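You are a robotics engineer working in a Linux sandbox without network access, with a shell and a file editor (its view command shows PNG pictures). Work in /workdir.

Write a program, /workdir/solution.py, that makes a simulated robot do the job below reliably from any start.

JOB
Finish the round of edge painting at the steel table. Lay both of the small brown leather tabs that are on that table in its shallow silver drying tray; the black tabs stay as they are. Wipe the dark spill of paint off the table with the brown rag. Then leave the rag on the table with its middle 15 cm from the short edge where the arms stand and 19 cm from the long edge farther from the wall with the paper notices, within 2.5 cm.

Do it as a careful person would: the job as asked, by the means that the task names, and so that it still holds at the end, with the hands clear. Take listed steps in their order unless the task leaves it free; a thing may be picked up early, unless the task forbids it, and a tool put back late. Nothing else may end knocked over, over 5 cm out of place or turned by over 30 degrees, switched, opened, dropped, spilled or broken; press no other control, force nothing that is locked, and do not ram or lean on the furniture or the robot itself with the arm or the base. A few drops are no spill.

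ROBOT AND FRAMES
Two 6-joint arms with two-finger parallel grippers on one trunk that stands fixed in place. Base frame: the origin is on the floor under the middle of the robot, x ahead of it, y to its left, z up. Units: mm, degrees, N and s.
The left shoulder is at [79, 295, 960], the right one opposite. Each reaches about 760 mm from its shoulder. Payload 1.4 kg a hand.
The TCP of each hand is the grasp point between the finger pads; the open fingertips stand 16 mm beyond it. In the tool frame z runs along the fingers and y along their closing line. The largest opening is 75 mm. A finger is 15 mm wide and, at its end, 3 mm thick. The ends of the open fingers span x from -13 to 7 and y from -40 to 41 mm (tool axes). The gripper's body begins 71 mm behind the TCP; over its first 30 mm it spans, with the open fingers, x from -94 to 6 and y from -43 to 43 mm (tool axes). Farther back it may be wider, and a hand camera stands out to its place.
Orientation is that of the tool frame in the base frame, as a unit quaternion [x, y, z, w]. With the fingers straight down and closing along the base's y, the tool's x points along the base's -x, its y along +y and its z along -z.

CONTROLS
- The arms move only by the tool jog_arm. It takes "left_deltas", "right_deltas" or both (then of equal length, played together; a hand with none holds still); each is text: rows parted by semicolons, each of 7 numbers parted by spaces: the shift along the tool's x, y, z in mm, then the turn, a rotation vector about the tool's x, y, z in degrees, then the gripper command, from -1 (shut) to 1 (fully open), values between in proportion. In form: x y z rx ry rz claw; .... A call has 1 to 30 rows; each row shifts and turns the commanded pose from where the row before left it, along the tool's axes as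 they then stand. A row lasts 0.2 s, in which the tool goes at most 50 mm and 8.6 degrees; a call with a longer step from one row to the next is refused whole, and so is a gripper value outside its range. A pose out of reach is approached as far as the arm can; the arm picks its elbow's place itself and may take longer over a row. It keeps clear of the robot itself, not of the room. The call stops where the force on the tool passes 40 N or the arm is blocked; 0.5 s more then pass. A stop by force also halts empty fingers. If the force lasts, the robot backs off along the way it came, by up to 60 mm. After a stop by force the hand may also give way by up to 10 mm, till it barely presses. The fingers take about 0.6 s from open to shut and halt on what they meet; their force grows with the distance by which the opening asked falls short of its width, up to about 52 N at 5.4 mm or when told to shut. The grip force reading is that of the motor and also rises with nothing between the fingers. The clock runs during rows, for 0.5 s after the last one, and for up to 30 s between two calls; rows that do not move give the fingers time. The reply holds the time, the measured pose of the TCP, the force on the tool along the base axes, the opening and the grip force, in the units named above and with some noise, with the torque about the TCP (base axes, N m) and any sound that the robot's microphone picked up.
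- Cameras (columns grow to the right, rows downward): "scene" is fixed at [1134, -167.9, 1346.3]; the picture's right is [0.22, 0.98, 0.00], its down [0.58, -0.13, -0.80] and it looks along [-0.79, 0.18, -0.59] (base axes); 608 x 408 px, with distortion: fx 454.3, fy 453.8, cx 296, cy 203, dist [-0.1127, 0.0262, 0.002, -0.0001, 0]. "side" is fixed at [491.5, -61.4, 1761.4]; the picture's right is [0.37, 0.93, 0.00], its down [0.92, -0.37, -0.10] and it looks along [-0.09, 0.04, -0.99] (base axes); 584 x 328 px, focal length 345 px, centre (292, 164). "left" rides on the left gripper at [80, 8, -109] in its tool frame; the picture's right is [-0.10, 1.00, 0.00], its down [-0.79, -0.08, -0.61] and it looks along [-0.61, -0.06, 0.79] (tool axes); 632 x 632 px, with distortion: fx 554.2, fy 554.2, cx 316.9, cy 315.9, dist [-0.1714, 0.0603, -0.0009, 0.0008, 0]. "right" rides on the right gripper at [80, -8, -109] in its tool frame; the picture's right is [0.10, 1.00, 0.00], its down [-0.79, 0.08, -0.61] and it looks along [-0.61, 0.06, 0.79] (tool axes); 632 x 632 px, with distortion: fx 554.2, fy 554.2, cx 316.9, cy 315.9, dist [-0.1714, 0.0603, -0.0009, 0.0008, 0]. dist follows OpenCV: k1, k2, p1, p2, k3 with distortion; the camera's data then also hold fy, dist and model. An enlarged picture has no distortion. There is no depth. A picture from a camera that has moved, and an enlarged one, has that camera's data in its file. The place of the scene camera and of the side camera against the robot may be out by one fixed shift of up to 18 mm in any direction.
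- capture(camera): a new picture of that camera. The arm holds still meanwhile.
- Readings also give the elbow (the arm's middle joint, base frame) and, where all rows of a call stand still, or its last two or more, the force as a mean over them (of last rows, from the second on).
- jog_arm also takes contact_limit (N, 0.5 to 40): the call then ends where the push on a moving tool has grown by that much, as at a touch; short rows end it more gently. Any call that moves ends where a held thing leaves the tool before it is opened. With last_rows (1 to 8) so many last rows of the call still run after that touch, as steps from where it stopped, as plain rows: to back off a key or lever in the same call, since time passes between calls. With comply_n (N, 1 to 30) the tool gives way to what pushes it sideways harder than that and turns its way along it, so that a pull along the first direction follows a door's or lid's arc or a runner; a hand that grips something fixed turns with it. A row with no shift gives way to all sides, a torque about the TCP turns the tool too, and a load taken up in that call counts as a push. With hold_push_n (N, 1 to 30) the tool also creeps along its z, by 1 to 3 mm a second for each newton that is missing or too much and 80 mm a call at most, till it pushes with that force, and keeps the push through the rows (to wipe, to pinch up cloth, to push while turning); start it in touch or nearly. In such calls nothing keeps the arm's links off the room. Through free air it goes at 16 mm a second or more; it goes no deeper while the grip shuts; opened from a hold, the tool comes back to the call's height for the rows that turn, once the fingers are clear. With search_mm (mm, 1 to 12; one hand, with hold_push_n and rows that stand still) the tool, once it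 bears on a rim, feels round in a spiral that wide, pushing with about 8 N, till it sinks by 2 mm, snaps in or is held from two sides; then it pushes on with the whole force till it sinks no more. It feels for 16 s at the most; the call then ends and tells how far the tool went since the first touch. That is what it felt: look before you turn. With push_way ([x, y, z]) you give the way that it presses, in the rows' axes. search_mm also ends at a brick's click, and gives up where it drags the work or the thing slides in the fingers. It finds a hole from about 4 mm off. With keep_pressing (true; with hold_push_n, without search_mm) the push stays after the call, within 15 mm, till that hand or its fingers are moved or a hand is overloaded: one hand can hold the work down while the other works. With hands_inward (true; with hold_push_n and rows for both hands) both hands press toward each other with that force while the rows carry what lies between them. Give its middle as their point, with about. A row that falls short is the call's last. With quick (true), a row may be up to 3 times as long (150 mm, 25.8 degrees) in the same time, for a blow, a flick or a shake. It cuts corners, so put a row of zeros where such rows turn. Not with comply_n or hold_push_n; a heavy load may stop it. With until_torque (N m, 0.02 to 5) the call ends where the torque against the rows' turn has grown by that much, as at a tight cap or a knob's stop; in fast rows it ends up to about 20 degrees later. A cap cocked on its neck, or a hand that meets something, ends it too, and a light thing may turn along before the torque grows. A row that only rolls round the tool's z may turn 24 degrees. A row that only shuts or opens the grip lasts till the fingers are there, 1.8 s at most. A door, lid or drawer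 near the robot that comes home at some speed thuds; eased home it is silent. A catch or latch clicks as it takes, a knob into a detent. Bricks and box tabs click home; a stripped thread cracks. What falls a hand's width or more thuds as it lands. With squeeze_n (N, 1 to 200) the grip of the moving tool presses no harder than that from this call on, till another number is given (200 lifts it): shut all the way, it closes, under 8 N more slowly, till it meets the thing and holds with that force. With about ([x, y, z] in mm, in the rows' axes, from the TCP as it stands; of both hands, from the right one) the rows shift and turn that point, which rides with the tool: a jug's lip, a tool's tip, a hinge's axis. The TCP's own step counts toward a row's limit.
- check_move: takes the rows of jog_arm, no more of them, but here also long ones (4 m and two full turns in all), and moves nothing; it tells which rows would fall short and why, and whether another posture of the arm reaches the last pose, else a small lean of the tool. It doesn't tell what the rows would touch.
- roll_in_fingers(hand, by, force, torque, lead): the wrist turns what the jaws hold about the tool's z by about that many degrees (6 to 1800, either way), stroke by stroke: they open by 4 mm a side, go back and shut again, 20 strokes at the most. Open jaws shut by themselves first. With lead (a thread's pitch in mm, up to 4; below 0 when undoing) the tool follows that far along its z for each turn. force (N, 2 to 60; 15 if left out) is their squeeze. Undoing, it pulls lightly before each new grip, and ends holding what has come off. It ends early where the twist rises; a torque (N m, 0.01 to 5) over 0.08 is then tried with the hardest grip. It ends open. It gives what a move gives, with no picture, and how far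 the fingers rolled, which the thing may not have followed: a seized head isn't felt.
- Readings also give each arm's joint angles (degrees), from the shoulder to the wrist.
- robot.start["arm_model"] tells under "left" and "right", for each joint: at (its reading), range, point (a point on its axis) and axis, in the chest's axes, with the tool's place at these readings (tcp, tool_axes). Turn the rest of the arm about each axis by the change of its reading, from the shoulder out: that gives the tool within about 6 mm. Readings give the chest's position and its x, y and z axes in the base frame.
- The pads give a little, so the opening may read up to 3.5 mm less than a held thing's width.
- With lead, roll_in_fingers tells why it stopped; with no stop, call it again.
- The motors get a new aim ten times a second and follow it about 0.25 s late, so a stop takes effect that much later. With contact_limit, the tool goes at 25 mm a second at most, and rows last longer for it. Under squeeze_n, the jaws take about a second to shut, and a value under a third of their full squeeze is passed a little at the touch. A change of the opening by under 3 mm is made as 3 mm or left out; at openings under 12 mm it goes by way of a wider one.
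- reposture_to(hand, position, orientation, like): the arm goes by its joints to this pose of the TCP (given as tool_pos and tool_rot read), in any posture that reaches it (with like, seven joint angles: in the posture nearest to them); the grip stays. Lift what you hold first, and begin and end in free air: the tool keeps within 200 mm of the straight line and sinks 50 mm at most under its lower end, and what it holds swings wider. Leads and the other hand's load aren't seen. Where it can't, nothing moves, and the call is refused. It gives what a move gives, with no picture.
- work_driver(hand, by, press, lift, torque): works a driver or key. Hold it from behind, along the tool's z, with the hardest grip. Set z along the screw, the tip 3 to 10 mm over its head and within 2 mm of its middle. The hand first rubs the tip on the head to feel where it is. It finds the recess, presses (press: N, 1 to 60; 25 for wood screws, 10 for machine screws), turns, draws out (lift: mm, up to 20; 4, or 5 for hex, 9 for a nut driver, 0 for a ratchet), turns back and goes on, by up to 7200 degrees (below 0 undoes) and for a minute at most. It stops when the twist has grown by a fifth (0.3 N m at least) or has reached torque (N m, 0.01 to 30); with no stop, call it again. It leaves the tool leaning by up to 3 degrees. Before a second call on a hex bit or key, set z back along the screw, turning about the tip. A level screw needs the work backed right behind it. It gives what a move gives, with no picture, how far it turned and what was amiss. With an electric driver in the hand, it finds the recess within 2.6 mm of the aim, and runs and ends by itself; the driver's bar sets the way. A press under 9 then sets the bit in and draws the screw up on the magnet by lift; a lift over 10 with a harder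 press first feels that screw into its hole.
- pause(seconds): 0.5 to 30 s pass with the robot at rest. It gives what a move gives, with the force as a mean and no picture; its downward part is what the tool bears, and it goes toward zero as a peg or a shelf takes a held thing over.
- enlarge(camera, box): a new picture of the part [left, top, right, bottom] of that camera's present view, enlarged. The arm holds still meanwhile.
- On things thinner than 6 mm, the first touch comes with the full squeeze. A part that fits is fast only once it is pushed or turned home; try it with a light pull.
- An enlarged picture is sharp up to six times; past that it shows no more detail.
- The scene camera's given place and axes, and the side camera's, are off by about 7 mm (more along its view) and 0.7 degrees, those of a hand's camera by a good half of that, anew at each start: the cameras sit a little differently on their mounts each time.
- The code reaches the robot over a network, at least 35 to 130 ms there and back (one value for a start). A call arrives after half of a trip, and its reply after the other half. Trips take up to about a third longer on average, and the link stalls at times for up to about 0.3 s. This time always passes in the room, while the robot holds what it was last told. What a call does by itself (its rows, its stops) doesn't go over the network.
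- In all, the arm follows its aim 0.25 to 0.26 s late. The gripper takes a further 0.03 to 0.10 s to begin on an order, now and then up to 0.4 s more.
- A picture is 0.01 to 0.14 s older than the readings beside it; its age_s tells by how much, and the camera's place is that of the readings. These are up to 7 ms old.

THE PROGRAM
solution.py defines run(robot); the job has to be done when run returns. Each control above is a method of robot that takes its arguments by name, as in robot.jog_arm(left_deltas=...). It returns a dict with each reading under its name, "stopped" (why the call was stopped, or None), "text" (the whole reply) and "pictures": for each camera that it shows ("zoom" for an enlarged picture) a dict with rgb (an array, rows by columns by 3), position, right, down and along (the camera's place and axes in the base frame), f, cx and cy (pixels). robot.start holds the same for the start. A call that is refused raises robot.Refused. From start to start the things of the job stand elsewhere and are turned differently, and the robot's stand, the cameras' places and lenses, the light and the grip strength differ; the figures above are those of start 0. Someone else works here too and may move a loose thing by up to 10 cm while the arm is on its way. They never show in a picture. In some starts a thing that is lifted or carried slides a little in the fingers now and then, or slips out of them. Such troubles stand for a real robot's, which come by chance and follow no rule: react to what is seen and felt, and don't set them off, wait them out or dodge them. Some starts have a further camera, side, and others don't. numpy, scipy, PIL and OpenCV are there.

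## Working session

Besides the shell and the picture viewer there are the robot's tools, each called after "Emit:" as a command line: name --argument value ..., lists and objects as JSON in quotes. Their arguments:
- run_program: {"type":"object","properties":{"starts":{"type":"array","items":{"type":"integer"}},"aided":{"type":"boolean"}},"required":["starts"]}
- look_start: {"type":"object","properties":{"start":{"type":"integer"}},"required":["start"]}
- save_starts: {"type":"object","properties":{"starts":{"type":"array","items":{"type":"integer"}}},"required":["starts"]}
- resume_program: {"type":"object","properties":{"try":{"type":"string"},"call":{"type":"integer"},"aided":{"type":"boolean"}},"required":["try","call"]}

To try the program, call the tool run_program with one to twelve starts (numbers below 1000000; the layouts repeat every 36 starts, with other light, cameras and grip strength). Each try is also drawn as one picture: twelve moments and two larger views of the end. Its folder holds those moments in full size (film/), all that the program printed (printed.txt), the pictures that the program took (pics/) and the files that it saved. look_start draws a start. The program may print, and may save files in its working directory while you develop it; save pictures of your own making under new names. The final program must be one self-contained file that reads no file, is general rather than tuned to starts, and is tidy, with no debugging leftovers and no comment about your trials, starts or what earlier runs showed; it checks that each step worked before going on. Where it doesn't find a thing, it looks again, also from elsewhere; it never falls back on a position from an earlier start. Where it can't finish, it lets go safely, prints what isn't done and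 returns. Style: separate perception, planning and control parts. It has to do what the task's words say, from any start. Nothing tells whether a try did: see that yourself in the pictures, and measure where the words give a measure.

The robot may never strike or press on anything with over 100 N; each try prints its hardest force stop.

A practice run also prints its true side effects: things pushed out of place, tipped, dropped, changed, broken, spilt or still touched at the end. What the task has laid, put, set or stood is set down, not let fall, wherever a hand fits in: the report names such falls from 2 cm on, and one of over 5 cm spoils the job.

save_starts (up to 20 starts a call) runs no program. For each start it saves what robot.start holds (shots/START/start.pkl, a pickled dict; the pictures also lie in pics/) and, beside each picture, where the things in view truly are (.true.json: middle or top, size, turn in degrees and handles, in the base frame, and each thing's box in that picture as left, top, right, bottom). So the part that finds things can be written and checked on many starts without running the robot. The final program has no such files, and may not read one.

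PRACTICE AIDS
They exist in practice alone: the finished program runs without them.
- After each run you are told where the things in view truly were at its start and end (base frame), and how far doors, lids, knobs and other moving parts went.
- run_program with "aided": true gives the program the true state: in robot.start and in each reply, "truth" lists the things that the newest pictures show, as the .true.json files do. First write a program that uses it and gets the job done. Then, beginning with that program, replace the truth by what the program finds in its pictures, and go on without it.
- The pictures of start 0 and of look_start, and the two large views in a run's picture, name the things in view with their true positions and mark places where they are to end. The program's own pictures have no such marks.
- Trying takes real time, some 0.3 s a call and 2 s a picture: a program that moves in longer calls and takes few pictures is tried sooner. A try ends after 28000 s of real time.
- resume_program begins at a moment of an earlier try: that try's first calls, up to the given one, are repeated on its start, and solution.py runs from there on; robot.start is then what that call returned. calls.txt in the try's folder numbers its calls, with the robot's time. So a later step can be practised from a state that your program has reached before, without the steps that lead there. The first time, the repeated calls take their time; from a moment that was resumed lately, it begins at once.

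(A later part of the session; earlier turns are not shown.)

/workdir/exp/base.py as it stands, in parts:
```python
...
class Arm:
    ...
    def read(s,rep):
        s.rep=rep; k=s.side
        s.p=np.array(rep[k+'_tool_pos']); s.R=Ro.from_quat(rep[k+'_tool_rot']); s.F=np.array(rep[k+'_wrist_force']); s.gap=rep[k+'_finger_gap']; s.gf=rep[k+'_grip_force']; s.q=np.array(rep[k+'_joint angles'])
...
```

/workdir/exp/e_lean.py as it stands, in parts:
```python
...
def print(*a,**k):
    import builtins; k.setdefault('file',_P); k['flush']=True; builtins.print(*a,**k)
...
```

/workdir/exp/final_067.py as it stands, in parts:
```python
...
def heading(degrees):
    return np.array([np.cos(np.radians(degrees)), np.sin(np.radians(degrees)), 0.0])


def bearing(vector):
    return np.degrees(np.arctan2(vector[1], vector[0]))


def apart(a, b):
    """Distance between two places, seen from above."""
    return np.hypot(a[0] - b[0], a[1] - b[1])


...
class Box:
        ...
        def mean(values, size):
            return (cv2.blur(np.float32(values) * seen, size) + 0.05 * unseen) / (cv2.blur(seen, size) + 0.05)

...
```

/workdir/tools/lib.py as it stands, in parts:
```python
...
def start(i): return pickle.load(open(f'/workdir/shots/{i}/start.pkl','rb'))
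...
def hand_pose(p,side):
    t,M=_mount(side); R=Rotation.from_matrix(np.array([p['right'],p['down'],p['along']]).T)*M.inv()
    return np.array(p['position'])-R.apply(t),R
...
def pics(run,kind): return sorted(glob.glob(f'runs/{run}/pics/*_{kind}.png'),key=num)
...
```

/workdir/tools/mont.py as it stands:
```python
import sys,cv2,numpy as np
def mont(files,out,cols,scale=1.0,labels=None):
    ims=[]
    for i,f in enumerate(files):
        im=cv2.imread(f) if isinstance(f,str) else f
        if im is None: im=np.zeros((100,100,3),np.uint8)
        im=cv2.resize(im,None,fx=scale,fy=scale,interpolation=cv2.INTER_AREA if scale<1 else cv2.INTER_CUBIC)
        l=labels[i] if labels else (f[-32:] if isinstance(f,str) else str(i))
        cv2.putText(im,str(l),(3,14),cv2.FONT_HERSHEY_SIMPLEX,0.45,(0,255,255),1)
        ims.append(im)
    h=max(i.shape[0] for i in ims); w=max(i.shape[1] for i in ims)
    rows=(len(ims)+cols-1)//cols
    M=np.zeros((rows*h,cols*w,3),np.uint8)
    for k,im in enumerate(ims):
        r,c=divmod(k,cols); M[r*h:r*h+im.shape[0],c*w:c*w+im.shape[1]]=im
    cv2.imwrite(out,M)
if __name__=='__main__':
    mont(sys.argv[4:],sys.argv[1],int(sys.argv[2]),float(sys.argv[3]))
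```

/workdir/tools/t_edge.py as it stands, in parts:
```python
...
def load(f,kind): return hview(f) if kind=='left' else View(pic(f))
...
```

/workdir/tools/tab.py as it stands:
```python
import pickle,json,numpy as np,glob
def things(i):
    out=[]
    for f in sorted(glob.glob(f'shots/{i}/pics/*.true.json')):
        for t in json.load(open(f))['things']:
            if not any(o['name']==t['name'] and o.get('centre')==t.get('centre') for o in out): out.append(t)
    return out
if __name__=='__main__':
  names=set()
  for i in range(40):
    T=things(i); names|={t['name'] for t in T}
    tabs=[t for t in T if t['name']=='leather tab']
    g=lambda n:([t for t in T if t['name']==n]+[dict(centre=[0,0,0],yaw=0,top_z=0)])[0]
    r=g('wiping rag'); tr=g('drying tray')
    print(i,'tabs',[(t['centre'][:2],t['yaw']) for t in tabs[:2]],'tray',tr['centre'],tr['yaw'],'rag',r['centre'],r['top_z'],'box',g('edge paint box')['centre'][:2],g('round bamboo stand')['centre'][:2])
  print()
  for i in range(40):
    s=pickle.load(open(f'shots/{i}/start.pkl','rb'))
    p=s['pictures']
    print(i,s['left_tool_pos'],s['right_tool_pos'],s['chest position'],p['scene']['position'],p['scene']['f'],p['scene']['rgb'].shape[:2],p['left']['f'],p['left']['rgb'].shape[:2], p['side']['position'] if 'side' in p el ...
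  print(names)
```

View /workdir/view/a.png

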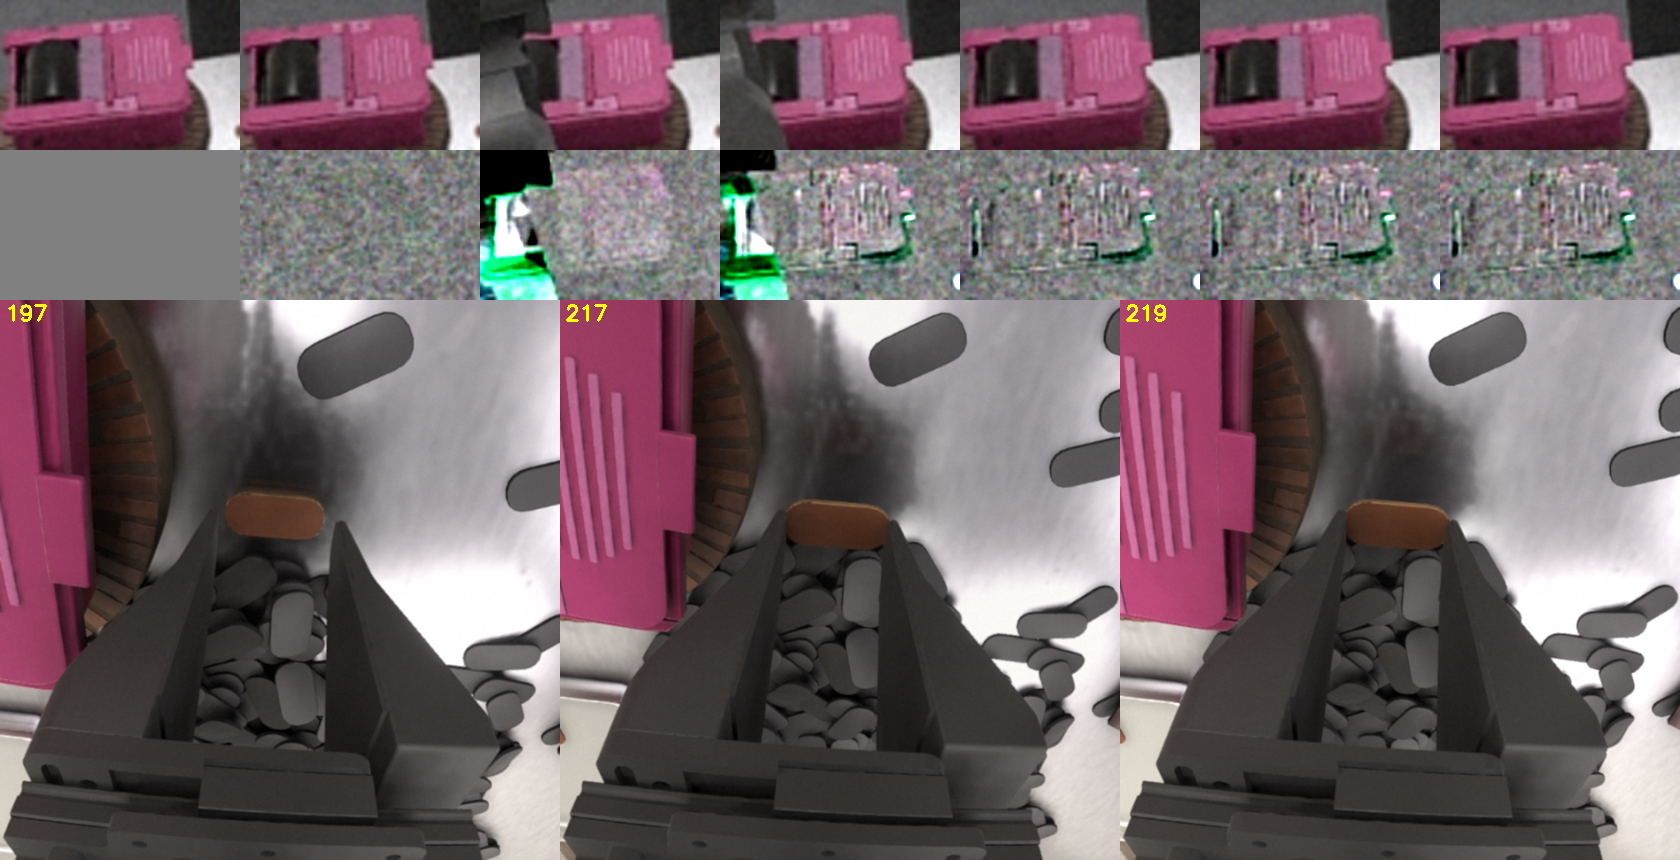

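```bash
cd /workdir && cat > solution.py <<'EOF'
def run(robot):
    print(robot.start["right_tool_pos"], robot.start["right_finger_gap"])
EOF
sed -n 150,196p runs/067_start15676/calls.txt | awk '{printf "%s:%s ",$1,substr($4,1,3)}'
```

```text
150:jog 151:cap 152:pau 153:cap 154:che 155:jog 156:cap 157:pau 158:cap 159:enl 160:jog 161:jog 162:jog 163:jog 164:jog 165:jog 166:jog 167:jog 168:cap 169:pau 170:cap 171:enl 172:jog 173:jog 174:cap 175:pau 176:cap 177:enl 178:jog 179:jog 180:jog 181:jog 182:jog 183:jog 184:jog 185:jog 186:jog 187:jog 188:jog 189:jog 190:jog 191:jog 192:jog 193:cap 194:pau 195:cap 196:che 
```

Emit:
resume_program --try "067_start15676" --call 189

```text
start 15676: the program ran to its end; ended at 151 s after 0 calls; force stops 0; side effects: none; picture: runs/068_start15676/film.png
truly, at the start (base frame, mm): leather tab middle [392.0, -85.0, 751.0], turned -90.0 degrees; drying tray middle [600.0, -245.0, 758.0], turned 0.0 degrees; leather tab middle [410.0, -7.0, 751.0], turned 91.0 degrees; wiping rag middle [436.0, 143.0, 760.0], its own corners [[357.0, 187.0, 759.0], [362.0, 91.0, 762.0], [510.0, 70.0, 757.0], [502.0, 163.0, 760.0]], 39% lying open; steel table top [930.0, 80.0, 750.0], turned -90.0 degrees; pink paint box flap middle [364.0, -152.0, 807.0], turned to -0.0 degrees (shut 0.0, open 115.0); leather tab middle [499.0, 76.0, 751.0], turned -45.0 degrees; leather tab middle [340.0, -68.0, 751.0], turned -58.0 degrees; edge paint box middle [360.0, -194.0, 788.0], turned -95.0 degrees; leather tab middle [439.0, 27.0, 751.0], turned -40.0 degrees; leather tab middle [324.0, 7.0, 751.0], turned -88.0 degrees; pink box roller middle [358.0, -224.0, 794.0], turned to 0.0 degrees (shut 0.0, open 360.0); leather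 tab middle [482.0, 30.0, 754.0], turned 33.0 degrees; leather tab middle [470.0, 25.0, 752.0], turned 75.0 degrees; leather tab middle [447.0, 14.0, 753.0], turned -79.0 degrees; leather tab middle [519.0, 42.0, 758.0], turned 1.0 degrees
truly, at the end (base frame, mm): leather tab middle [392.0, -85.0, 751.0], turned -90.0 degrees; drying tray middle [600.0, -245.0, 758.0], turned 0.0 degrees; leather tab middle [558.0, -247.0, 753.0], turned 6.0 degrees; wiping rag middle [436.0, 143.0, 760.0], its own corners [[357.0, 187.0, 759.0], [362.0, 91.0, 762.0], [510.0, 70.0, 757.0], [502.0, 163.0, 760.0]], 39% lying open; steel table top [930.0, 80.0, 750.0], turned -90.0 degrees; leather tab middle [419.0, -96.0, 754.0], turned -45.0 degrees; leather tab middle [423.0, -82.0, 753.0], turned -13.0 degrees; leather tab middle [429.0, -78.0, 755.0], turned -7.0 degrees; leather tab middle [432.0, -76.0, 759.0], turned 2.0 degrees; leather tab middle [430.0, -90.0, 751.0], turned 13.0 degrees; leather tab middle [427.0, -58.0, 751.0], turned 51.0 degrees; leather tab middle [426.0, -52.0, 754.0], turned 37.0 degrees; leather tab middle [425.0, -118.0, 755.0], turned -63.0 degrees; leather tab middle [441.0, -95.0, 756.0], turned 31.0 degrees; leather tab middle [443.0, -75.0, 756.0], turned 56.0 degrees; leather tab middle [443.0, -99.0, 759.0], turned -43.0 degrees
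truly, parts that move: pink paint box flap turns from 0 (shut) to 115 (open) degrees: -0 at the start, -0 to -0 on the way, -0 at the end; pink box roller turns from 0 (shut) to 360 (open) degrees: 0 at the start, 0 to 0 on the way, 0 at the end
[393.2, -82.3, 766.4] 35.0
```

Emit:
resume_program --try "067_start15676" --call 192

```text
start 15676: the program ran to its end; ended at 157 s after 0 calls; force stops 0; side effects: brown tab is still touched; picture: runs/069_start15676/film.png
truly, at the start (base frame, mm): leather tab middle [392.0, -85.0, 751.0], turned -90.0 degrees; drying tray middle [600.0, -245.0, 758.0], turned 0.0 degrees; leather tab middle [410.0, -7.0, 751.0], turned 91.0 degrees; wiping rag middle [436.0, 143.0, 760.0], its own corners [[357.0, 187.0, 759.0], [362.0, 91.0, 762.0], [510.0, 70.0, 757.0], [502.0, 163.0, 760.0]], 39% lying open; steel table top [930.0, 80.0, 750.0], turned -90.0 degrees; pink paint box flap middle [364.0, -152.0, 807.0], turned to -0.0 degrees (shut 0.0, open 115.0); leather tab middle [499.0, 76.0, 751.0], turned -45.0 degrees; leather tab middle [340.0, -68.0, 751.0], turned -58.0 degrees; edge paint box middle [360.0, -194.0, 788.0], turned -95.0 degrees; leather tab middle [439.0, 27.0, 751.0], turned -40.0 degrees; leather tab middle [324.0, 7.0, 751.0], turned -88.0 degrees; pink box roller middle [358.0, -224.0, 794.0], turned to 0.0 degrees (shut 0.0, open 360.0); leather tab middle [482.0, 30.0, 754.0], turned 33.0 degrees; leather tab middle [470.0, 25.0, 752.0], turned 75.0 degrees; leather tab middle [447.0, 14.0, 753.0], turned -79.0 degrees; leather tab middle [519.0, 42.0, 758.0], turned 1.0 degrees
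truly, at the end (base frame, mm): leather tab middle [386.0, -89.0, 787.0], turned -90.0 degrees; drying tray middle [600.0, -245.0, 758.0], turned 0.0 degrees; leather tab middle [558.0, -247.0, 753.0], turned 6.0 degrees; wiping rag middle [436.0, 143.0, 760.0], its own corners [[357.0, 187.0, 759.0], [362.0, 91.0, 762.0], [510.0, 70.0, 757.0], [502.0, 163.0, 760.0]], 39% lying open; steel table top [930.0, 80.0, 750.0], turned -90.0 degrees; leather tab middle [419.0, -96.0, 754.0], turned -45.0 degrees; leather tab middle [423.0, -82.0, 753.0], turned -13.0 degrees; leather tab middle [429.0, -78.0, 755.0], turned -7.0 degrees; leather tab middle [432.0, -75.0, 758.0], turned 2.0 degrees; leather tab middle [430.0, -90.0, 751.0], turned 13.0 degrees; leather tab middle [425.0, -118.0, 755.0], turned -63.0 degrees; leather tab middle [434.0, -106.0, 752.0], turned 20.0 degrees; pink paint box flap middle [363.0, -153.0, 808.0], turned to 2.5 degrees (shut 0.0, open 115.0); leather tab middle [443.0, -99.0, 759.0], turned -43.0 degrees; leather tab middle [441.0, -95.0, 756.0], turned 31.0 degrees; leather tab middle [427.0, -58.0, 751.0], turned 51.0 degrees
truly, parts that move: pink paint box flap turns from 0 (shut) to 115 (open) degrees: -0 at the start, -0 to 2.5 on the way, 2.5 at the end; pink box roller turns from 0 (shut) to 360 (open) degrees: 0 at the start, 0 to 0 on the way, 0 at the end
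[388.8, -87.0, 802.6] 30.2
```

```bash
cd /workdir && cp exp/final_067.py solution.py && python3 - <<'EOF'
exec(open('/workdir/tools/lib.py').read())
sh=np.array([79,-295,960.]); rows=[]
for r in sorted(glob.glob('runs/06[567]_*')):
    run=r[5:]; fs=pics(run,'right')[1:]; P=[hand_pose(json.load(open(f[:-4]+'.json')),'right') for f in fs]
    for k in range(len(fs)-1):
        (p,R),(q,S)=P[k],P[k+1]
        if p[2]<785 and 790<q[2]<815 and apart(p,q)<20:
            b=bearing(p-sh); d=q-p
            rows.append([d@heading(b),d@heading(b+90),d[2],p[0],p[1]])
rows=np.array(rows); print(len(rows),'radial,tangential,up mean',rows[:,:3].mean(0),'sd',rows[:,:3].std(0),'min',rows[:,:3].min(0),'max',rows[:,:3].max(0))
EOF
```

```text
60 radial,tangential,up mean [-3.85 -0.35 22.08] sd [1.44 1.39 3.34] min [-7.4  -3.89 14.41] max [-0.62  3.12 31.11]
```

```bash
cd /workdir && cat > exp/e_lift.py <<'EOF'
import numpy as np
from scipy.spatial.transform import Rotation
OUT = 0.0
def run(robot):
    p0 = np.array(robot.start["right_tool_pos"]); R = Rotation.from_quat(robot.start["right_tool_rot"])
    out = (p0 - [79, -295, 0]) * [1, 1, 0]; out /= np.linalg.norm(out); side = np.cross([0, 0, 1], out)
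    log = []
    for k in range(12):
        d = R.inv().apply(np.array([0, 0, 3.0]) + out * (OUT / 3 if k < 3 else 0))
        r = robot.jog_arm(right_deltas=f"{d[0]:.3f} {d[1]:.3f} {d[2]:.3f} 0 0 0 -1")
        q = np.array(r["right_tool_pos"]) - p0
        log.append(f"({q @ out:.1f},{q @ side:.1f},{q[2]:.1f})")
    print(OUT, " ".join(log))
EOF
cp exp/e_lift.py solution.py
```

```text
(no output)
```

Emit:
resume_program --try "067_start15676" --call 191

```text
start 15676: the program ran to its end; ended at 164 s after 12 calls; force stops 0; side effects: box flap was changed; brown tab is still touched; picture: runs/070_start15676/film.png
truly, at the start (base frame, mm): leather tab middle [392.0, -85.0, 751.0], turned -90.0 degrees; drying tray middle [600.0, -245.0, 758.0], turned 0.0 degrees; leather tab middle [410.0, -7.0, 751.0], turned 91.0 degrees; wiping rag middle [436.0, 143.0, 760.0], its own corners [[357.0, 187.0, 759.0], [362.0, 91.0, 762.0], [510.0, 70.0, 757.0], [502.0, 163.0, 760.0]], 39% lying open; steel table top [930.0, 80.0, 750.0], turned -90.0 degrees; pink paint box flap middle [364.0, -152.0, 807.0], turned to -0.0 degrees (shut 0.0, open 115.0); leather tab middle [499.0, 76.0, 751.0], turned -45.0 degrees; leather tab middle [340.0, -68.0, 751.0], turned -58.0 degrees; edge paint box middle [360.0, -194.0, 788.0], turned -95.0 degrees; leather tab middle [439.0, 27.0, 751.0], turned -40.0 degrees; leather tab middle [324.0, 7.0, 751.0], turned -88.0 degrees; pink box roller middle [358.0, -224.0, 794.0], turned to 0.0 degrees (shut 0.0, open 360.0); leather tab middle [482.0, 30.0, 754.0], turned 33.0 degrees; leather tab middle [470.0, 25.0, 752.0], turned 75.0 degrees; leather tab middle [447.0, 14.0, 753.0], turned -79.0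 degrees; leather tab middle [519.0, 42.0, 758.0], turned 1.0 degrees
truly, at the end (base frame, mm): leather tab middle [379.0, -93.0, 766.0], turned -90.0 degrees; drying tray middle [600.0, -245.0, 758.0], turned 0.0 degrees; leather tab middle [558.0, -247.0, 753.0], turned 6.0 degrees; wiping rag middle [436.0, 143.0, 760.0], its own corners [[357.0, 187.0, 759.0], [362.0, 91.0, 762.0], [510.0, 70.0, 757.0], [502.0, 163.0, 760.0]], 39% lying open; steel table top [930.0, 80.0, 750.0], turned -90.0 degrees; leather tab middle [419.0, -96.0, 754.0], turned -45.0 degrees; leather tab middle [423.0, -82.0, 753.0], turned -13.0 degrees; leather tab middle [429.0, -78.0, 755.0], turned -7.0 degrees; leather tab middle [340.0, -68.0, 751.0], turned -58.0 degrees; leather tab middle [425.0, -118.0, 755.0], turned -63.0 degrees; leather tab middle [430.0, -90.0, 751.0], turned 13.0 degrees; leather tab middle [432.0, -75.0, 758.0], turned 2.0 degrees; leather tab middle [434.0, -106.0, 752.0], turned 20.0 degrees; leather tab middle [441.0, -95.0, 756.0], turned 31.0 degrees; leather tab middle [443.0, -99.0, 759.0], turned -43.0 degrees; leather tab middle [426.0, -52.0, 754.0], turned 37.0 degrees
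truly, parts that move: pink paint box flap turns from 0 (shut) to 115 (open) degrees: -0 at the start, -0 to -0 on the way, -0 at the end; pink box roller turns from 0 (shut) to 360 (open) degrees: 0 at the start, 0 to 0 on the way, 0 at the end
0.0 (-0.2,0.1,0.3) (-0.3,0.3,0.5) (-0.8,0.1,0.9) (-6.6,1.2,1.9) (-8.9,1.3,2.1) (-9.4,1.1,2.5) (-9.8,1.5,3.9) (-9.8,1.3,6.8) (-11.6,1.7,8.5) (-11.9,1.8,10.8) (-12.6,2.2,13.4) (-13.9,1.7,16.3)
```

```bash
cd /workdir && sed 's/^OUT = 0.0/OUT = 6.0/' exp/e_lift.py > solution.py
```

```text
(no output)
```

Emit:
resume_program --try "067_start15676" --call 191

```text
start 15676: the program ran to its end; ended at 164 s after 12 calls; force stops 0; side effects: brown tab is still touched; picture: runs/071_start15676/film.png
truly, at the start (base frame, mm): leather tab middle [392.0, -85.0, 751.0], turned -90.0 degrees; drying tray middle [600.0, -245.0, 758.0], turned 0.0 degrees; leather tab middle [410.0, -7.0, 751.0], turned 91.0 degrees; wiping rag middle [436.0, 143.0, 760.0], its own corners [[357.0, 187.0, 759.0], [362.0, 91.0, 762.0], [510.0, 70.0, 757.0], [502.0, 163.0, 760.0]], 39% lying open; steel table top [930.0, 80.0, 750.0], turned -90.0 degrees; pink paint box flap middle [364.0, -152.0, 807.0], turned to -0.0 degrees (shut 0.0, open 115.0); leather tab middle [499.0, 76.0, 751.0], turned -45.0 degrees; leather tab middle [340.0, -68.0, 751.0], turned -58.0 degrees; edge paint box middle [360.0, -194.0, 788.0], turned -95.0 degrees; leather tab middle [439.0, 27.0, 751.0], turned -40.0 degrees; leather tab middle [324.0, 7.0, 751.0], turned -88.0 degrees; pink box roller middle [358.0, -224.0, 794.0], turned to 0.0 degrees (shut 0.0, open 360.0); leather tab middle [482.0, 30.0, 754.0], turned 33.0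 degrees; leather tab middle [470.0, 25.0, 752.0], turned 75.0 degrees; leather tab middle [447.0, 14.0, 753.0], turned -79.0 degrees; leather tab middle [519.0, 42.0, 758.0], turned 1.0 degrees
truly, at the end (base frame, mm): leather tab middle [383.0, -91.0, 767.0], turned -90.0 degrees; drying tray middle [600.0, -245.0, 758.0], turned 0.0 degrees; leather tab middle [558.0, -247.0, 753.0], turned 6.0 degrees; wiping rag middle [436.0, 143.0, 760.0], its own corners [[357.0, 187.0, 759.0], [362.0, 91.0, 762.0], [510.0, 70.0, 757.0], [502.0, 163.0, 760.0]], 39% lying open; steel table top [930.0, 80.0, 750.0], turned -90.0 degrees; leather tab middle [419.0, -96.0, 754.0], turned -45.0 degrees; leather tab middle [423.0, -82.0, 753.0], turned -13.0 degrees; leather tab middle [429.0, -78.0, 755.0], turned -7.0 degrees; leather tab middle [432.0, -75.0, 758.0], turned 2.0 degrees; leather tab middle [430.0, -90.0, 751.0], turned 13.0 degrees; leather tab middle [425.0, -118.0, 755.0], turned -63.0 degrees; leather tab middle [434.0, -106.0, 752.0], turned 20.0 degrees; leather tab middle [340.0, -68.0, 751.0], turned -58.0 degrees; leather tab middle [441.0, -95.0, 756.0], turned 31.0 degrees; leather tab middle [426.0, -52.0, 754.0], turned 37.0 degrees; leather tab middle [443.0, -99.0, 759.0], turned -43.0 degrees
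truly, parts that move: pink paint box flap turns from 0 (shut) to 115 (open) degrees: -0 at the start, -0 to -0 on the way, -0 at the end; pink box roller turns from 0 (shut) to 360 (open) degrees: 0 at the start, 0 to 0 on the way, 0 at the end
6.0 (-0.3,-0.1,0.3) (-0.1,0.9,0.5) (-3.4,0.6,1.0) (-5.8,0.9,2.1) (-6.1,0.8,3.4) (-7.4,1.2,4.1) (-9.1,1.1,4.8) (-9.9,1.6,6.1) (-10.8,2.1,7.0) (-10.4,2.2,10.6) (-10.4,1.6,12.9) (-8.8,1.7,16.6)
```

```bash
cd /workdir; ls; wc -l src/*; diff -rq src exp/src_067; cat src/d_arm.py
```

```text
__pycache__
build.sh
exp
pics
runs
shots
solution.py
src
start0
tools
view
   63 src/a_head.py
  495 src/b_see.py
  173 src/c_plan.py
  263 src/d_arm.py
  363 src/e_job.py
 1357 total
# ------------------------------------------------------------------- control

class Camera:
    """A fixed camera. Its offset is a correction of its given place."""

    def __init__(self, robot, name):
        self.robot, self.name = robot, name
        self.offset = np.zeros(3)

    def _view(self, picture, cast=None):
        return View(picture, self.offset, cast)

    def look(self):
        return self._view(self.robot.capture(camera=self.name)["pictures"][self.name])

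    def look_closer(self, view, point, radius):
        reply = self.robot.enlarge(camera=self.name, box=view.box_round(point, radius))
        return self._view(reply["pictures"]["zoom"], view.cast)


class HandCamera(Camera):
    """A camera that rides on a hand. Its offset is in the tool's axes."""

    def __init__(self, arm):
        super().__init__(arm.robot, arm.side)
        self.arm = arm
        self.calibrated = False

    def _view(self, picture, cast=None):
        arm = self.arm
        righted = {axis: arm.hidden_tilt.apply(picture[axis]) for axis in ("right", "down", "along")}
        righted["position"] = arm.pos + arm.hidden_tilt.apply(picture["position"] - arm.pos)
        bodies = [arm.pos + arm.rot.apply(body) for body in hand_bodies(arm.gap)]
        return View({**picture, **righted}, arm.rot.apply(self.offset), cast, bodies)

    def look(self):
        """A view from the hand at rest. On its soft joints, it may go on swaying for a while after a move."""
        view = super().look()
        for _ in range(8):
            self.arm.wait(0.5)
            before, view = view, super().look()
            if drift_between(before, view) < 1.5:
                break
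        return view

    def calibrate(self):
        """Find the offset from the fingertips, where they stand out from what is behind them."""
        if not self.calibrated:
            offset = measure_camera_offset(self.look(), self.arm.pos, self.arm.rot, self.arm.gap)
            if offset is not None:
                self.offset, self.calibrated = offset, True


class Arm:
    """One arm with its hand and camera. Keeps track of the commanded pose (the aim) beside the measured one."""

    def __init__(self, robot, side):
        self.robot, self.side = robot, side
        self.shoulder = np.array(robot.start["arm_model"][side]["point"][0]) + robot.start["chest position"]
        self.hidden_tilt = Rotation.identity()      # turns the hand as it is read into the hand as it is
        self.levelled = False
        self._read(robot.start)
        self.aim_pos, self.aim_rot, self.aim_gap = self.pos, self.rot, FULL_GAP
        self.pushing = False
        self.camera = HandCamera(self)

    def _read(self, reply):
        self.pos = np.array(reply[f"{self.side}_tool_pos"], float)
        self.rot = self.hidden_tilt * Rotation.from_quat(reply[f"{self.side}_tool_rot"])
        self.gap = reply[f"{self.side}_finger_gap"]
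        self.joints = list(reply[f"{self.side}_joint angles"])

    @property
    def tip(self):
        return self.pos + self.rot.apply(FINGERTIP)

    @property
    def holding(self):
        return self.aim_gap == 0 and self.gap > 0.2

    def bearing_to(self, place):
        return bearing(place - self.shoulder)

    def level_by(self, normal):
        """Learn the hand's hidden tilt from the normal that its camera tells for a level thing."""
        self.hidden_tilt, self.levelled = Rotation.align_vectors([UP], [normal])[0], True
        self.rot, self.aim_rot = self.hidden_tilt * self.rot, self.hidden_tilt * self.aim_rot

    def _rows(self, poses, step, swing_step=8.0):
        """Rows that lead the aim straight through the poses."""
        rows, (pos, rot) = [], (self.aim_pos, self.aim_rot)
        for next_pos, next_rot in poses:
            shift, swing = next_pos - pos, (rot.inv() * next_rot).as_rotvec(degrees=True)
            count = int(max(np.linalg.norm(shift) / step, np.linalg.norm(swing) / swing_step)) + 1
            as_read = [self.hidden_tilt.inv() * rot * turn(swing, k / count) for k in range(count)]
            rows += [[*axes.inv().apply(shift / count), *(swing / count)] for axes in as_read]
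            pos, rot = next_pos, next_rot
        return rows

    def _deltas(self, rows):
        claw = 2 * self.aim_gap / FULL_GAP - 1
        return {f"{self.side}_deltas": "; ".join(" ".join(f"{v:.3f}" for v in (*row, claw)) for row in rows)}

    def _jog(self, rows, **options):
        for first in range(0, len(rows), 30):
            reply = self.robot.jog_arm(**self._deltas(rows[first:first + 30]), **options)
            self._read(reply)
            if reply["stopped"] or "out of reach" in reply["text"]:
                self.aim_pos, self.aim_rot = self.pos, self.rot
                if reply["stopped"]:
                    raise Trouble(f"the {self.side} arm was {reply['stopped']}")
                raise OutOfReach(f"the {self.side} arm came to the end of its reach")

    def wait(self, seconds):
        self._read(self.robot.pause(seconds=seconds))

    def can_follow(self, *poses):
        """Whether the arm reaches the poses, with some reach to spare."""
        rows = self._rows([(pos + 12 * heading(self.bearing_to(pos)), rot) for pos, rot in poses], 120, 30)
        return len(rows) <= 30 and "every row is in reach" in self.robot.check_move(**self._deltas(rows))["text"]

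    def follow(self, *poses, step=35.0, gap=None, **options):
        """Move through the poses in straight lines."""
        if gap is not None:
            self.aim_gap = gap
        self._jog(self._rows(poses, step) + [[0] * 6], **options)
        self.aim_pos, self.aim_rot = poses[-1]

    def carry(self, *poses, **options):
        """Move a held thing through the poses; tell whether that went without a stop."""
        try:
            self.follow(*poses, **options)
        except Trouble:
            self.hold()
            return False
        return True

    def shift(self, by, step=35.0, **options):
        self.follow((self.aim_pos + by, self.aim_rot), step=step, **options)

    def set_gap(self, gap, **options):
        self.aim_gap = gap
        self._jog([[0] * 6] * 6, **options)
        if gap:
            self.aim_gap = min(self.gap, FULL_GAP)

    def grip(self, force):
        """Shut the fingers with that force, and again where that was cut short because a thing shifted in them."""
        try:
            self.set_gap(0, squeeze_n=force)
        except Trouble:
            self.set_gap(0, squeeze_n=force)

    def hold(self):
        """Grip firmly, but a thin thing just so that it still shows in the gap; tell whether a thing is held."""
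        if self.gap > 5:
            self.grip(FULL_SQUEEZE)
        if self.gap <= 5:
            self.grip(8)
        return self.holding

    def rise(self, draw_in=0.0):
        """Go up clear of the things on the table, drawing in a little, as the reach shrinks with height."""
        inward = -heading(self.bearing_to(self.pos))
        try:
            if self.aim_pos[2] < TABLE_Z + 50:
                self.shift((UP + draw_in * inward) * (TABLE_Z + 55 - self.aim_pos[2]), step=12.0)
            if self.aim_pos[2] < CLEAR_Z:
                self.shift((UP + (draw_in + 0.25) * inward) * (CLEAR_Z + 5 - self.aim_pos[2]))
        except OutOfReach:
            if draw_in:
                raise
            self.rise(draw_in=0.5)

    def travel(self, choices, gap=FULL_GAP):
        """Go, over the things on the table, to the first of these poses that is in reach; tell whether one was."""
        self.rise()
        for pos, rot in choices:
            route = [(pos + UP * max(CLEAR_Z - pos[2], 0), rot), (pos, rot)]
            if self.can_follow(*route):
                self.follow(*route, gap=gap)
                return True
        return False

    def point_camera(self, spot, distance, yaw=None, gap=FULL_GAP):
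        """Bring the hand's camera to that distance from a spot; tell whether it got there."""
        toward = self.bearing_to(spot)
        return self.travel(poses_on(spot, in_sight_at(distance), toward if yaw is None else yaw, toward), gap)

    def park(self):
        """Let go, and go up and aside, out of the other arm's and the cameras' way."""
        self.let_go()
        place = self.shoulder + [190, 120 * np.sign(self.shoulder[1]), 50]
        self.follow((place, hand_rot(0)), gap=FULL_GAP)

    def sink_to(self, pos, way=-UP, step=3.0, press=8.0, within=np.inf):
        """Go down a line to a place in small steps, each of which steers back onto the line.

        Tells whether something held the hand up, so that it fell behind its aim by a further `press`.
        """
        free = (self.aim_pos - self.pos) @ way
        for _ in range(int((pos - self.pos) @ way / step) + 14):
            ahead = (pos - self.pos) @ way
            aside = pos - self.pos - ahead * way
            if ahead < 0.5 and np.linalg.norm(aside) < within:
                break
            self.shift(0.8 * aside + way * np.clip(ahead + 0.5, 0.3, step), step=3.5)
            if (self.aim_pos - self.pos) @ way > free + press:
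                return True
        return False

    def touch_down(self):
        if not self.sink_to(self.pos + UP * (TABLE_Z - 12 - self.tip[2]), step=5.0):
            raise Trouble(f"the {self.side} hand felt nothing under it")

    def push_down(self, force):
        """Begin to bear on what the fingers touch; the robot then sets the height of the aim by itself."""
        self.pushing = True
        self.set_gap(self.aim_gap, hold_push_n=force)

    def let_go(self):
        """Open the hand, setting down first what it holds, and rise."""
        if self.pushing:
            self.shift(8 * UP, step=2.0)
            self.set_gap(60)
            self.shift(70 * UP, step=12.0)
            self.aim_pos, self.pushing = self.pos, False
            as_read = (self.hidden_tilt.inv() * self.aim_rot).as_quat()
            self._read(self.robot.reposture_to(hand=self.side, position=self.pos.tolist(),
                                               orientation=as_read.tolist(), like=self.joints))
        elif self.aim_gap == 0:
            self.set_down()
        self.rise()

    def set_down(self):
        """Lower what the fingers hold and open them. Fingers that seem empty open where they are, before any rise."""
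        for attempt in range(3):
            try:
                if self.hold() if attempt else self.holding:
                    self.lower_held()
                break
            except Trouble:
                continue
        on_edge = self.holding and self.gap <= 5
        beside = self.pos + UP * max(TABLE_Z + 9 - self.tip[2], 0)
        self.set_gap(max(self.gap, 15) + 10 if self.holding else 12)
        if on_edge:     # stroke it over with one finger, so that it lies flat
            way = heading(bearing(self.aim_rot.apply([0, 1, 0])))
            self.follow((beside, self.aim_rot), step=6.0)
            self.sink_to(beside + 24 * way, way, step=4.0, press=12.0)

    def lower_held(self):
        """Go down till the held thing touches, easing the grip just before, and then bear on it no longer."""
        self.shift(-UP * (self.aim_pos[2] - self.pos[2] + 12), step=4.0)
        touching = self.sink_to(self.pos + UP * (TABLE_Z + 15 - self.tip[2]), step=4.0)
        self.grip(2)
        if not touching:
            self.sink_to(self.pos + UP * (TABLE_Z - 6 - self.tip[2]), step=2.5, press=6.0)
        clear = self.pos + 2.5 * UP     # fingers that open while they press drag along what is under them
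        self.shift(UP * (self.pos[2] - self.aim_pos[2]), step=4.0)
        self.sink_to(clear, UP, step=2.0, press=np.inf)
```

```bash
cd /workdir; cat src/e_job.py | head -520
```

```text
def look_around(arm, near, fixed_cameras=()):
    """Ever new views of the table: (view, where to search it, how far round there)."""
    for camera in fixed_cameras:
        yield camera.look(), WORK_AREA, WORK_RADIUS
    for spot in search_spots(near, arm.shoulder):
        if arm.point_camera(spot, 330):
            yield arm.camera.look(), spot, 170.0


class TabWork:
    """Lays the brown tabs in the tray."""
    COUNT = 2
    CARRY_HEIGHT = 38.0     # of the fingertips over the table
    FIRST_SQUEEZE = 4.0     # N; a harder first touch may flick the tab away

    def __init__(self, arm, fixed_cameras):
        self.arm, self.fixed_cameras = arm, fixed_cameras
        self.tray = self.box = None
        self.surveyed = False
        self.likely_place = WORK_AREA - [140, 0, 0]
        self.pinches_tried = []     # (the tab's place, the hand's orientation)

    def run(self):
        vain_searches = 0
        for _ in range(14):
            try:
                self.arm.let_go()
                laid = self.tabs_in_tray()
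                if len(laid) >= self.COUNT:
                    return
                self.calibrate_camera()
                view, tab = self.find_loose_tab()
                self.survey()
                self.locate_box(tab.middle)
                self.pick_up(view, tab)
                self.lay_in_tray(laid)
            except Trouble as trouble:
                print(f"Tabs: {trouble}.")
                vain_searches += isinstance(trouble, NotFound)
                if vain_searches == 3:
                    break
        raise Trouble("not both brown tabs are in the tray")

    def tray_hints(self):
        """Places where the tray may be: where it was last, then where any camera makes it out."""
        if self.tray is not None:
            yield self.tray.middle
        for view, spot, reach in look_around(self.arm, WORK_AREA, self.fixed_cameras):
            self.box = find_box(view) or self.box
            tray = find_tray(view, spot, reach)
            if tray is not None:
                yield tray.middle

    def tabs_in_tray(self):
        """Look at the tray anew, from above; tell the brown tabs in it, in its own axes."""
        for hint in self.tray_hints():
            if self.arm.point_camera(hint - [35, 0, 0], 310):
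                view = self.arm.camera.look()
                tray = find_tray(view, hint, 70)
                if tray is not None:
                    self.tray = tray
                    return [tray.to_own(patch.middle) for patch in tab_patches(view) if lies_in(tray, patch.middle)]
        raise NotFound("the tray was not found")

    def calibrate_camera(self):
        """Set the hand's camera by the fingertips, over the tray, against whose plain floor they stand out."""
        arm = self.arm
        toward = arm.bearing_to(self.tray.middle)
        for back, gap in ((45, 45), (60, 35), (30, 55)):
            poses = poses_on(self.tray.middle - back * heading(toward) + 50 * UP, FINGERTIP, toward, leans=LEANS[3:])
            if not arm.camera.calibrated and arm.travel(poses, gap):
                arm.camera.calibrate()
        if not arm.camera.calibrated:
            raise Trouble("the hand's camera did not make out the fingertips")

    def survey(self):
        """Once the hand's camera is set, set the fixed cameras by the tray."""
        if not self.surveyed:
            self.surveyed = True
            self.tabs_in_tray()
            self.arm.point_camera(self.likely_place, 330)
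            for camera in self.fixed_cameras:
                seen = find_tray(camera.look(), self.tray.middle, 45)
                if seen is not None:
                    camera.offset += self.tray.middle - seen.middle

    def locate_box(self, near):
        """Look at the paint box from above, to keep off it, till it is in the middle of the view."""
        for _ in range(3):
            expected = near if self.box is None else self.box.middle
            if self.arm.point_camera(expected + BOX_HEIGHT * UP, 300):
                self.box = find_box(self.arm.camera.look()) or self.box
            if self.box is None or apart(self.box.middle, expected) < 20:
                break

    def see_tab(self, place, reach, known_axes=None, same_slope=False):
        """The hand's view, and the tab within reach of a place, or None."""
        camera = self.arm.camera
        view = camera.look()
        patch = nearest_patch(view, place, reach)
        if patch is None:
            return view, None
        guess = patch if known_axes is None else Flat(patch.middle, known_axes)
        enlarged = camera.look_closer(view, patch.middle, 24)
        tab = fit_tab(enlarged, guess, same_slope) or next(standing_tabs(enlarged), None)
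        return view, tab and turned_like(guess, tab)

    def see_again(self, tab, same_slope):
        view, seen = self.see_tab(tab.middle, 15, tab.axes, same_slope)
        if seen is None:
            raise Trouble("the tab is not to be seen where it was")
        return view, seen

    def find_loose_tab(self):
        """A brown tab outside the tray, with a near view of it."""
        for view, spot, _ in look_around(self.arm, self.likely_place):
            patches = [patch for patch in tab_patches(view) if not lies_in(self.tray, patch.middle)]
            for patch in sorted(patches, key=lambda patch: apart(patch.middle, spot)):
                for swing in (0, 45, -45):
                    if self.arm.point_camera(patch.middle, 225, self.arm.bearing_to(patch.middle) + swing):
                        near_view, tab = self.see_tab(patch.middle, 45)
                        if tab is not None and not self.arm.levelled and tab.normal[2] > np.cos(np.radians(9)):
                            self.arm.level_by(tab.normal)
                            near_view, tab = self.see_tab(tab.middle, 25)
                        if tab is not None and not lies_in(self.tray, tab.middle):
                            self.likely_place = tab.middle
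                            return near_view, tab
        raise NotFound("no further brown tab was found")

    def choose_pinch(self, view, tab):
        arm = self.arm
        failed = [rot for place, rot in self.pinches_tried if apart(place, tab.middle) < 10]
        for pinch in plan_pinches(tab, Clearance(view, tab), self.box, arm.bearing_to(tab.middle), failed):
            if arm.can_follow(*(pinch.pose(tab, height) for height in (85, 45, 0))):
                self.pinches_tried.append((tab.middle, pinch.pose(tab, 0)[1]))
                return pinch
        if tab.normal[2] < np.cos(np.radians(30)):
            self.lay_flatter(tab)
            raise Trouble("a brown tab stood too steeply to be taken")
        raise Trouble("a brown tab lies where the hand does not get at it")

    def lay_flatter(self, tab):
        arm = self.arm
        start, end = stroke_over(tab)
        poses = poses_on(start + 25 * UP, FINGERTIP, arm.bearing_to(start))
        if arm.travel([pose for pose in poses if box_room(self.box, pose, 40) > 0], gap=0):
            if not arm.sink_to(arm.pos + start - arm.tip, press=6.0, within=1.5):
                arm.shift(end - start, step=4.0)

    def reach_round(self, tab, pinch):
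        """Steer the open fingers down on both sides of the tab by sight, till they touch what it lies on."""
        arm = self.arm
        arm.follow(pinch.pose(tab, 85), pinch.pose(tab, 45), gap=pinch.width + 15)
        view, tab = self.see_again(tab, same_slope=False)
        pinch = replace(plan_pinch(tab, pinch.yaw, Clearance(view, tab)), lean=pinch.lean)
        down = pinch.way_down(tab)
        arm.set_gap(pinch.gap)
        arm.follow(pinch.pose(tab, 28), step=6.0)
        for height in (11, 8, 6, 5):
            if arm.sink_to(pinch.pose(tab, height)[0], down, step=4.0, press=12.0, within=0.7):
                raise Trouble("something is in the way over the tab")
            _, tab = self.see_again(tab, same_slope=True)
            if pinch.is_over(tab, arm.pos):
                break
        else:
            raise Trouble("the fingers did not get over the tab")
        arm.sink_to(pinch.pose(tab, -4.5)[0], down, step=1.5, press=6.5)
        if (arm.pos - pinch.pose(tab, 0)[0]) @ down < 1.0:
            raise Trouble("the fingers did not get down beside the tab")
        return down

    def pick_up(self, view, tab):
        arm = self.arm
        pinch = self.choose_pinch(view, tab)
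        down = self.reach_round(tab, pinch)
        arm.grip(self.FIRST_SQUEEZE)
        on_edge = arm.holding and arm.gap < 2.5
        if not on_edge and abs(arm.gap - pinch.width + 0.8) > 1.6:
            if arm.holding:
                arm.set_gap(arm.gap + 4)
            raise Trouble("the fingers missed the tab")
        if arm.hold():
            arm.carry((arm.pos - down * (TABLE_Z + self.CARRY_HEIGHT + 6 - arm.tip[2]), arm.aim_rot), step=8.0)
        if not arm.holding or not is_brown_at(arm.camera.look(), arm.pos + arm.rot.apply(FINGERTIP - 2 * UP)):
            raise Trouble("the tab did not come up with the hand")

    def lay_in_tray(self, laid):
        """Carry the tab over the tray, see that the tray is still there, and set the tab down."""
        arm = self.arm
        for _ in range(5):
            tray = self.tray
            arrived = self.carry_over(free_spots_in(tray, laid, arm.shoulder))
            self.likely_place = arm.tip
            if not arm.holding:
                raise Trouble("the tab slipped out of the fingers")
            self.tray = self.tray_past_hand() or tray
            if arrived and apart(self.tray.middle, tray.middle) < 20:
                break
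        arm.let_go()

    def tray_past_hand(self):
        """The tray as a fixed camera sees it or, where the hand hides it from them, as the hand's camera does."""
        for camera in self.fixed_cameras:
            tray = find_tray(camera.look(), self.tray.middle, 130)
            if tray is not None:
                return tray
        return find_tray(self.arm.camera.look(), self.tray.middle, 130, in_part=True)

    def carry_over(self, spots):
        """Carry the tab, low, to over the first of the spots that is in reach; tell whether it got there."""
        arm = self.arm
        for spot in spots:
            for pos, rot in poses_on(spot, FINGERTIP, arm.bearing_to(spot)):
                if box_room(self.box, (pos, rot), arm.gap + 20) < 8:
                    continue
                end = pos + UP * (TABLE_Z + self.CARRY_HEIGHT - spot[2]), rot
                for haste in (2, 8, 1):
                    path = carry_path((arm.aim_pos, arm.aim_rot), end, self.box, haste)
                    if arm.can_follow(*path):
                        return arm.carry(*path)
        raise Trouble("the tray is out of reach")


class RagWork:
    """Wipes up the spill, and leaves the rag at its place."""
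    PUSH = 8.0      # N
    TRAIL = 6.0     # how far the dragged rag stays behind the aim

    def __init__(self, arm, fixed_cameras):
        self.arm, self.fixed_cameras = arm, fixed_cameras
        self.rag_middle = WORK_AREA

    def find_rag(self):
        for view, spot, reach in look_around(self.arm, self.rag_middle, self.fixed_cameras):
            rag = find_rag(view, spot, reach)
            if rag is not None:
                self.rag_middle = rag.middle
                return
        raise Trouble("the rag was not found")

    def views_of(self, place):
        """Views of a place from both sides, since the lamps' glare on the steel may hide paint."""
        for side in (65, -65):
            if self.arm.point_camera(place + [0, side, 0], 300, yaw=0):
                yield self.arm.camera.look()

    def find_spill(self):
        """The spill, made out from two places; or None."""
        arm = self.arm
        beside_rag = self.rag_middle + 100 * heading(bearing(arm.shoulder * [0, 1, 0]))
        for view, spot, reach in look_around(arm, beside_rag):
            arm.camera.calibrate()
            hint = find_spill(view, spot, reach)
            if hint is None or hint.evidence < 0.6:
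                continue
            for view in self.views_of(hint.middle):
                spill = find_spill(view, hint.middle, 40)
                if spill is not None and spill.evidence > 0.88:
                    return spill
        return None

    def take_rag(self):
        """Pinch the rag at its middle, and bear on it."""
        arm = self.arm
        for _ in range(3):
            expected = self.rag_middle
            if not arm.point_camera(expected - [15, 0, 0], 350, yaw=0):
                raise Trouble("the rag is out of reach")
            rag = find_rag(arm.camera.look(), expected, 150)
            if rag is None:
                self.find_rag()
                continue
            self.rag_middle = rag.middle
            if apart(rag.middle, expected) < 25:
                break
        else:
            raise Trouble("the rag is not to be seen where it was")
        if not arm.travel(poses_on(rag.middle + 45 * UP, FINGERTIP, 0, arm.bearing_to(rag.middle), LEANS[:4]), 60):
            raise Trouble("the rag is out of reach")
        rag = find_rag(arm.camera.look(), self.rag_middle, 100)
        if rag is None or rag.depth_at(arm.tip) < 15:
            raise Trouble("the rag is no longer under the hand")
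        arm.shift(-20 * UP, step=6.0)
        arm.touch_down()
        arm.push_down(self.PUSH)
        arm.set_gap(0, hold_push_n=self.PUSH, squeeze_n=FULL_SQUEEZE)
        arm.set_gap(0, hold_push_n=self.PUSH)
        if not arm.holding:
            raise Trouble("the fingers got no hold of the rag")

    def drag_to(self, place):
        """Slide the rag over the table, bearing on it, till its middle is at that place."""
        arm = self.arm
        by = (place - self.rag_middle) * [1, 1, 0]
        if not arm.can_follow((arm.aim_pos + by, arm.aim_rot)):
            raise Trouble("the rag's way leads out of reach")
        self.rag_middle = self.rag_middle + by
        arm.shift(by, step=15.0, hold_push_n=self.PUSH)
        if not arm.holding:
            raise Trouble("the rag slipped out of the fingers")

    def is_clean(self, spill):
        stains = [stain_left(view, spill) for view in self.views_of(spill.middle)]
        return max((stain for stain in stains if stain is not None), default=1.0) < 0.016

    def wipe(self):
        self.find_rag()
        spill = self.find_spill()
        if spill is None:
            raise Trouble("the spill was not found, so it is not wiped up")
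        for _ in range(5):
            try:
                self.arm.let_go()
                self.take_rag()
                for place in wipe_strokes(spill):
                    self.drag_to(place)
                self.arm.let_go()
                if self.is_clean(spill):
                    return
            except Trouble as trouble:
                print(f"Wiping: {trouble}.")
        raise Trouble("the spill may not be wiped up fully")

    def measure_rag(self):
        """The shift that the rag still needs, from the fixed cameras and as many views of the hand as it takes."""
        arm = self.arm
        arm.park()
        measures = [rag_to_edges(camera.look(), self.rag_middle) for camera in self.fixed_cameras]
        for distance in (400, 440, 360):
            for aside in ([-75, 25, 0], [-100, 5, 0], [-60, 50, 0]):
                if arm.point_camera(self.rag_middle + aside, distance, yaw=0):
                    measures.append(rag_to_edges(arm.camera.look(), self.rag_middle))
                    shift = shift_to_place(measures)
                    if shift is not None:
                        return shift
        self.find_rag()
        raise Trouble("the rag's distances from the table's edges could not be measured")

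    def leave_rag(self):
        for _ in range(7):
            try:
                self.arm.let_go()
                shift = self.measure_rag()
                if np.linalg.norm(shift) < 11:
                    return
                self.take_rag()
                self.drag_to(self.rag_middle + shift + self.TRAIL * heading(bearing(shift)))
            except Trouble as trouble:
                print(f"Placing the rag: {trouble}.")
        raise Trouble("the rag may not lie at its place")


def run(robot):
    left, right = Arm(robot, "left"), Arm(robot, "right")
    fixed_cameras = [Camera(robot, name) for name in ("scene", "side") if name in robot.start["pictures"]]
    tabs, rag = TabWork(right, fixed_cameras), RagWork(left, fixed_cameras)
    not_done = []
    for step in (left.park, tabs.run, right.park, rag.wipe, rag.leave_rag, left.park):
        try:
            step()
        except (Trouble, robot.Refused) as trouble:
            not_done.append(str(trouble))
    print("Not done: " + "; ".join(not_done) + "." if not_done else "Done.")
```

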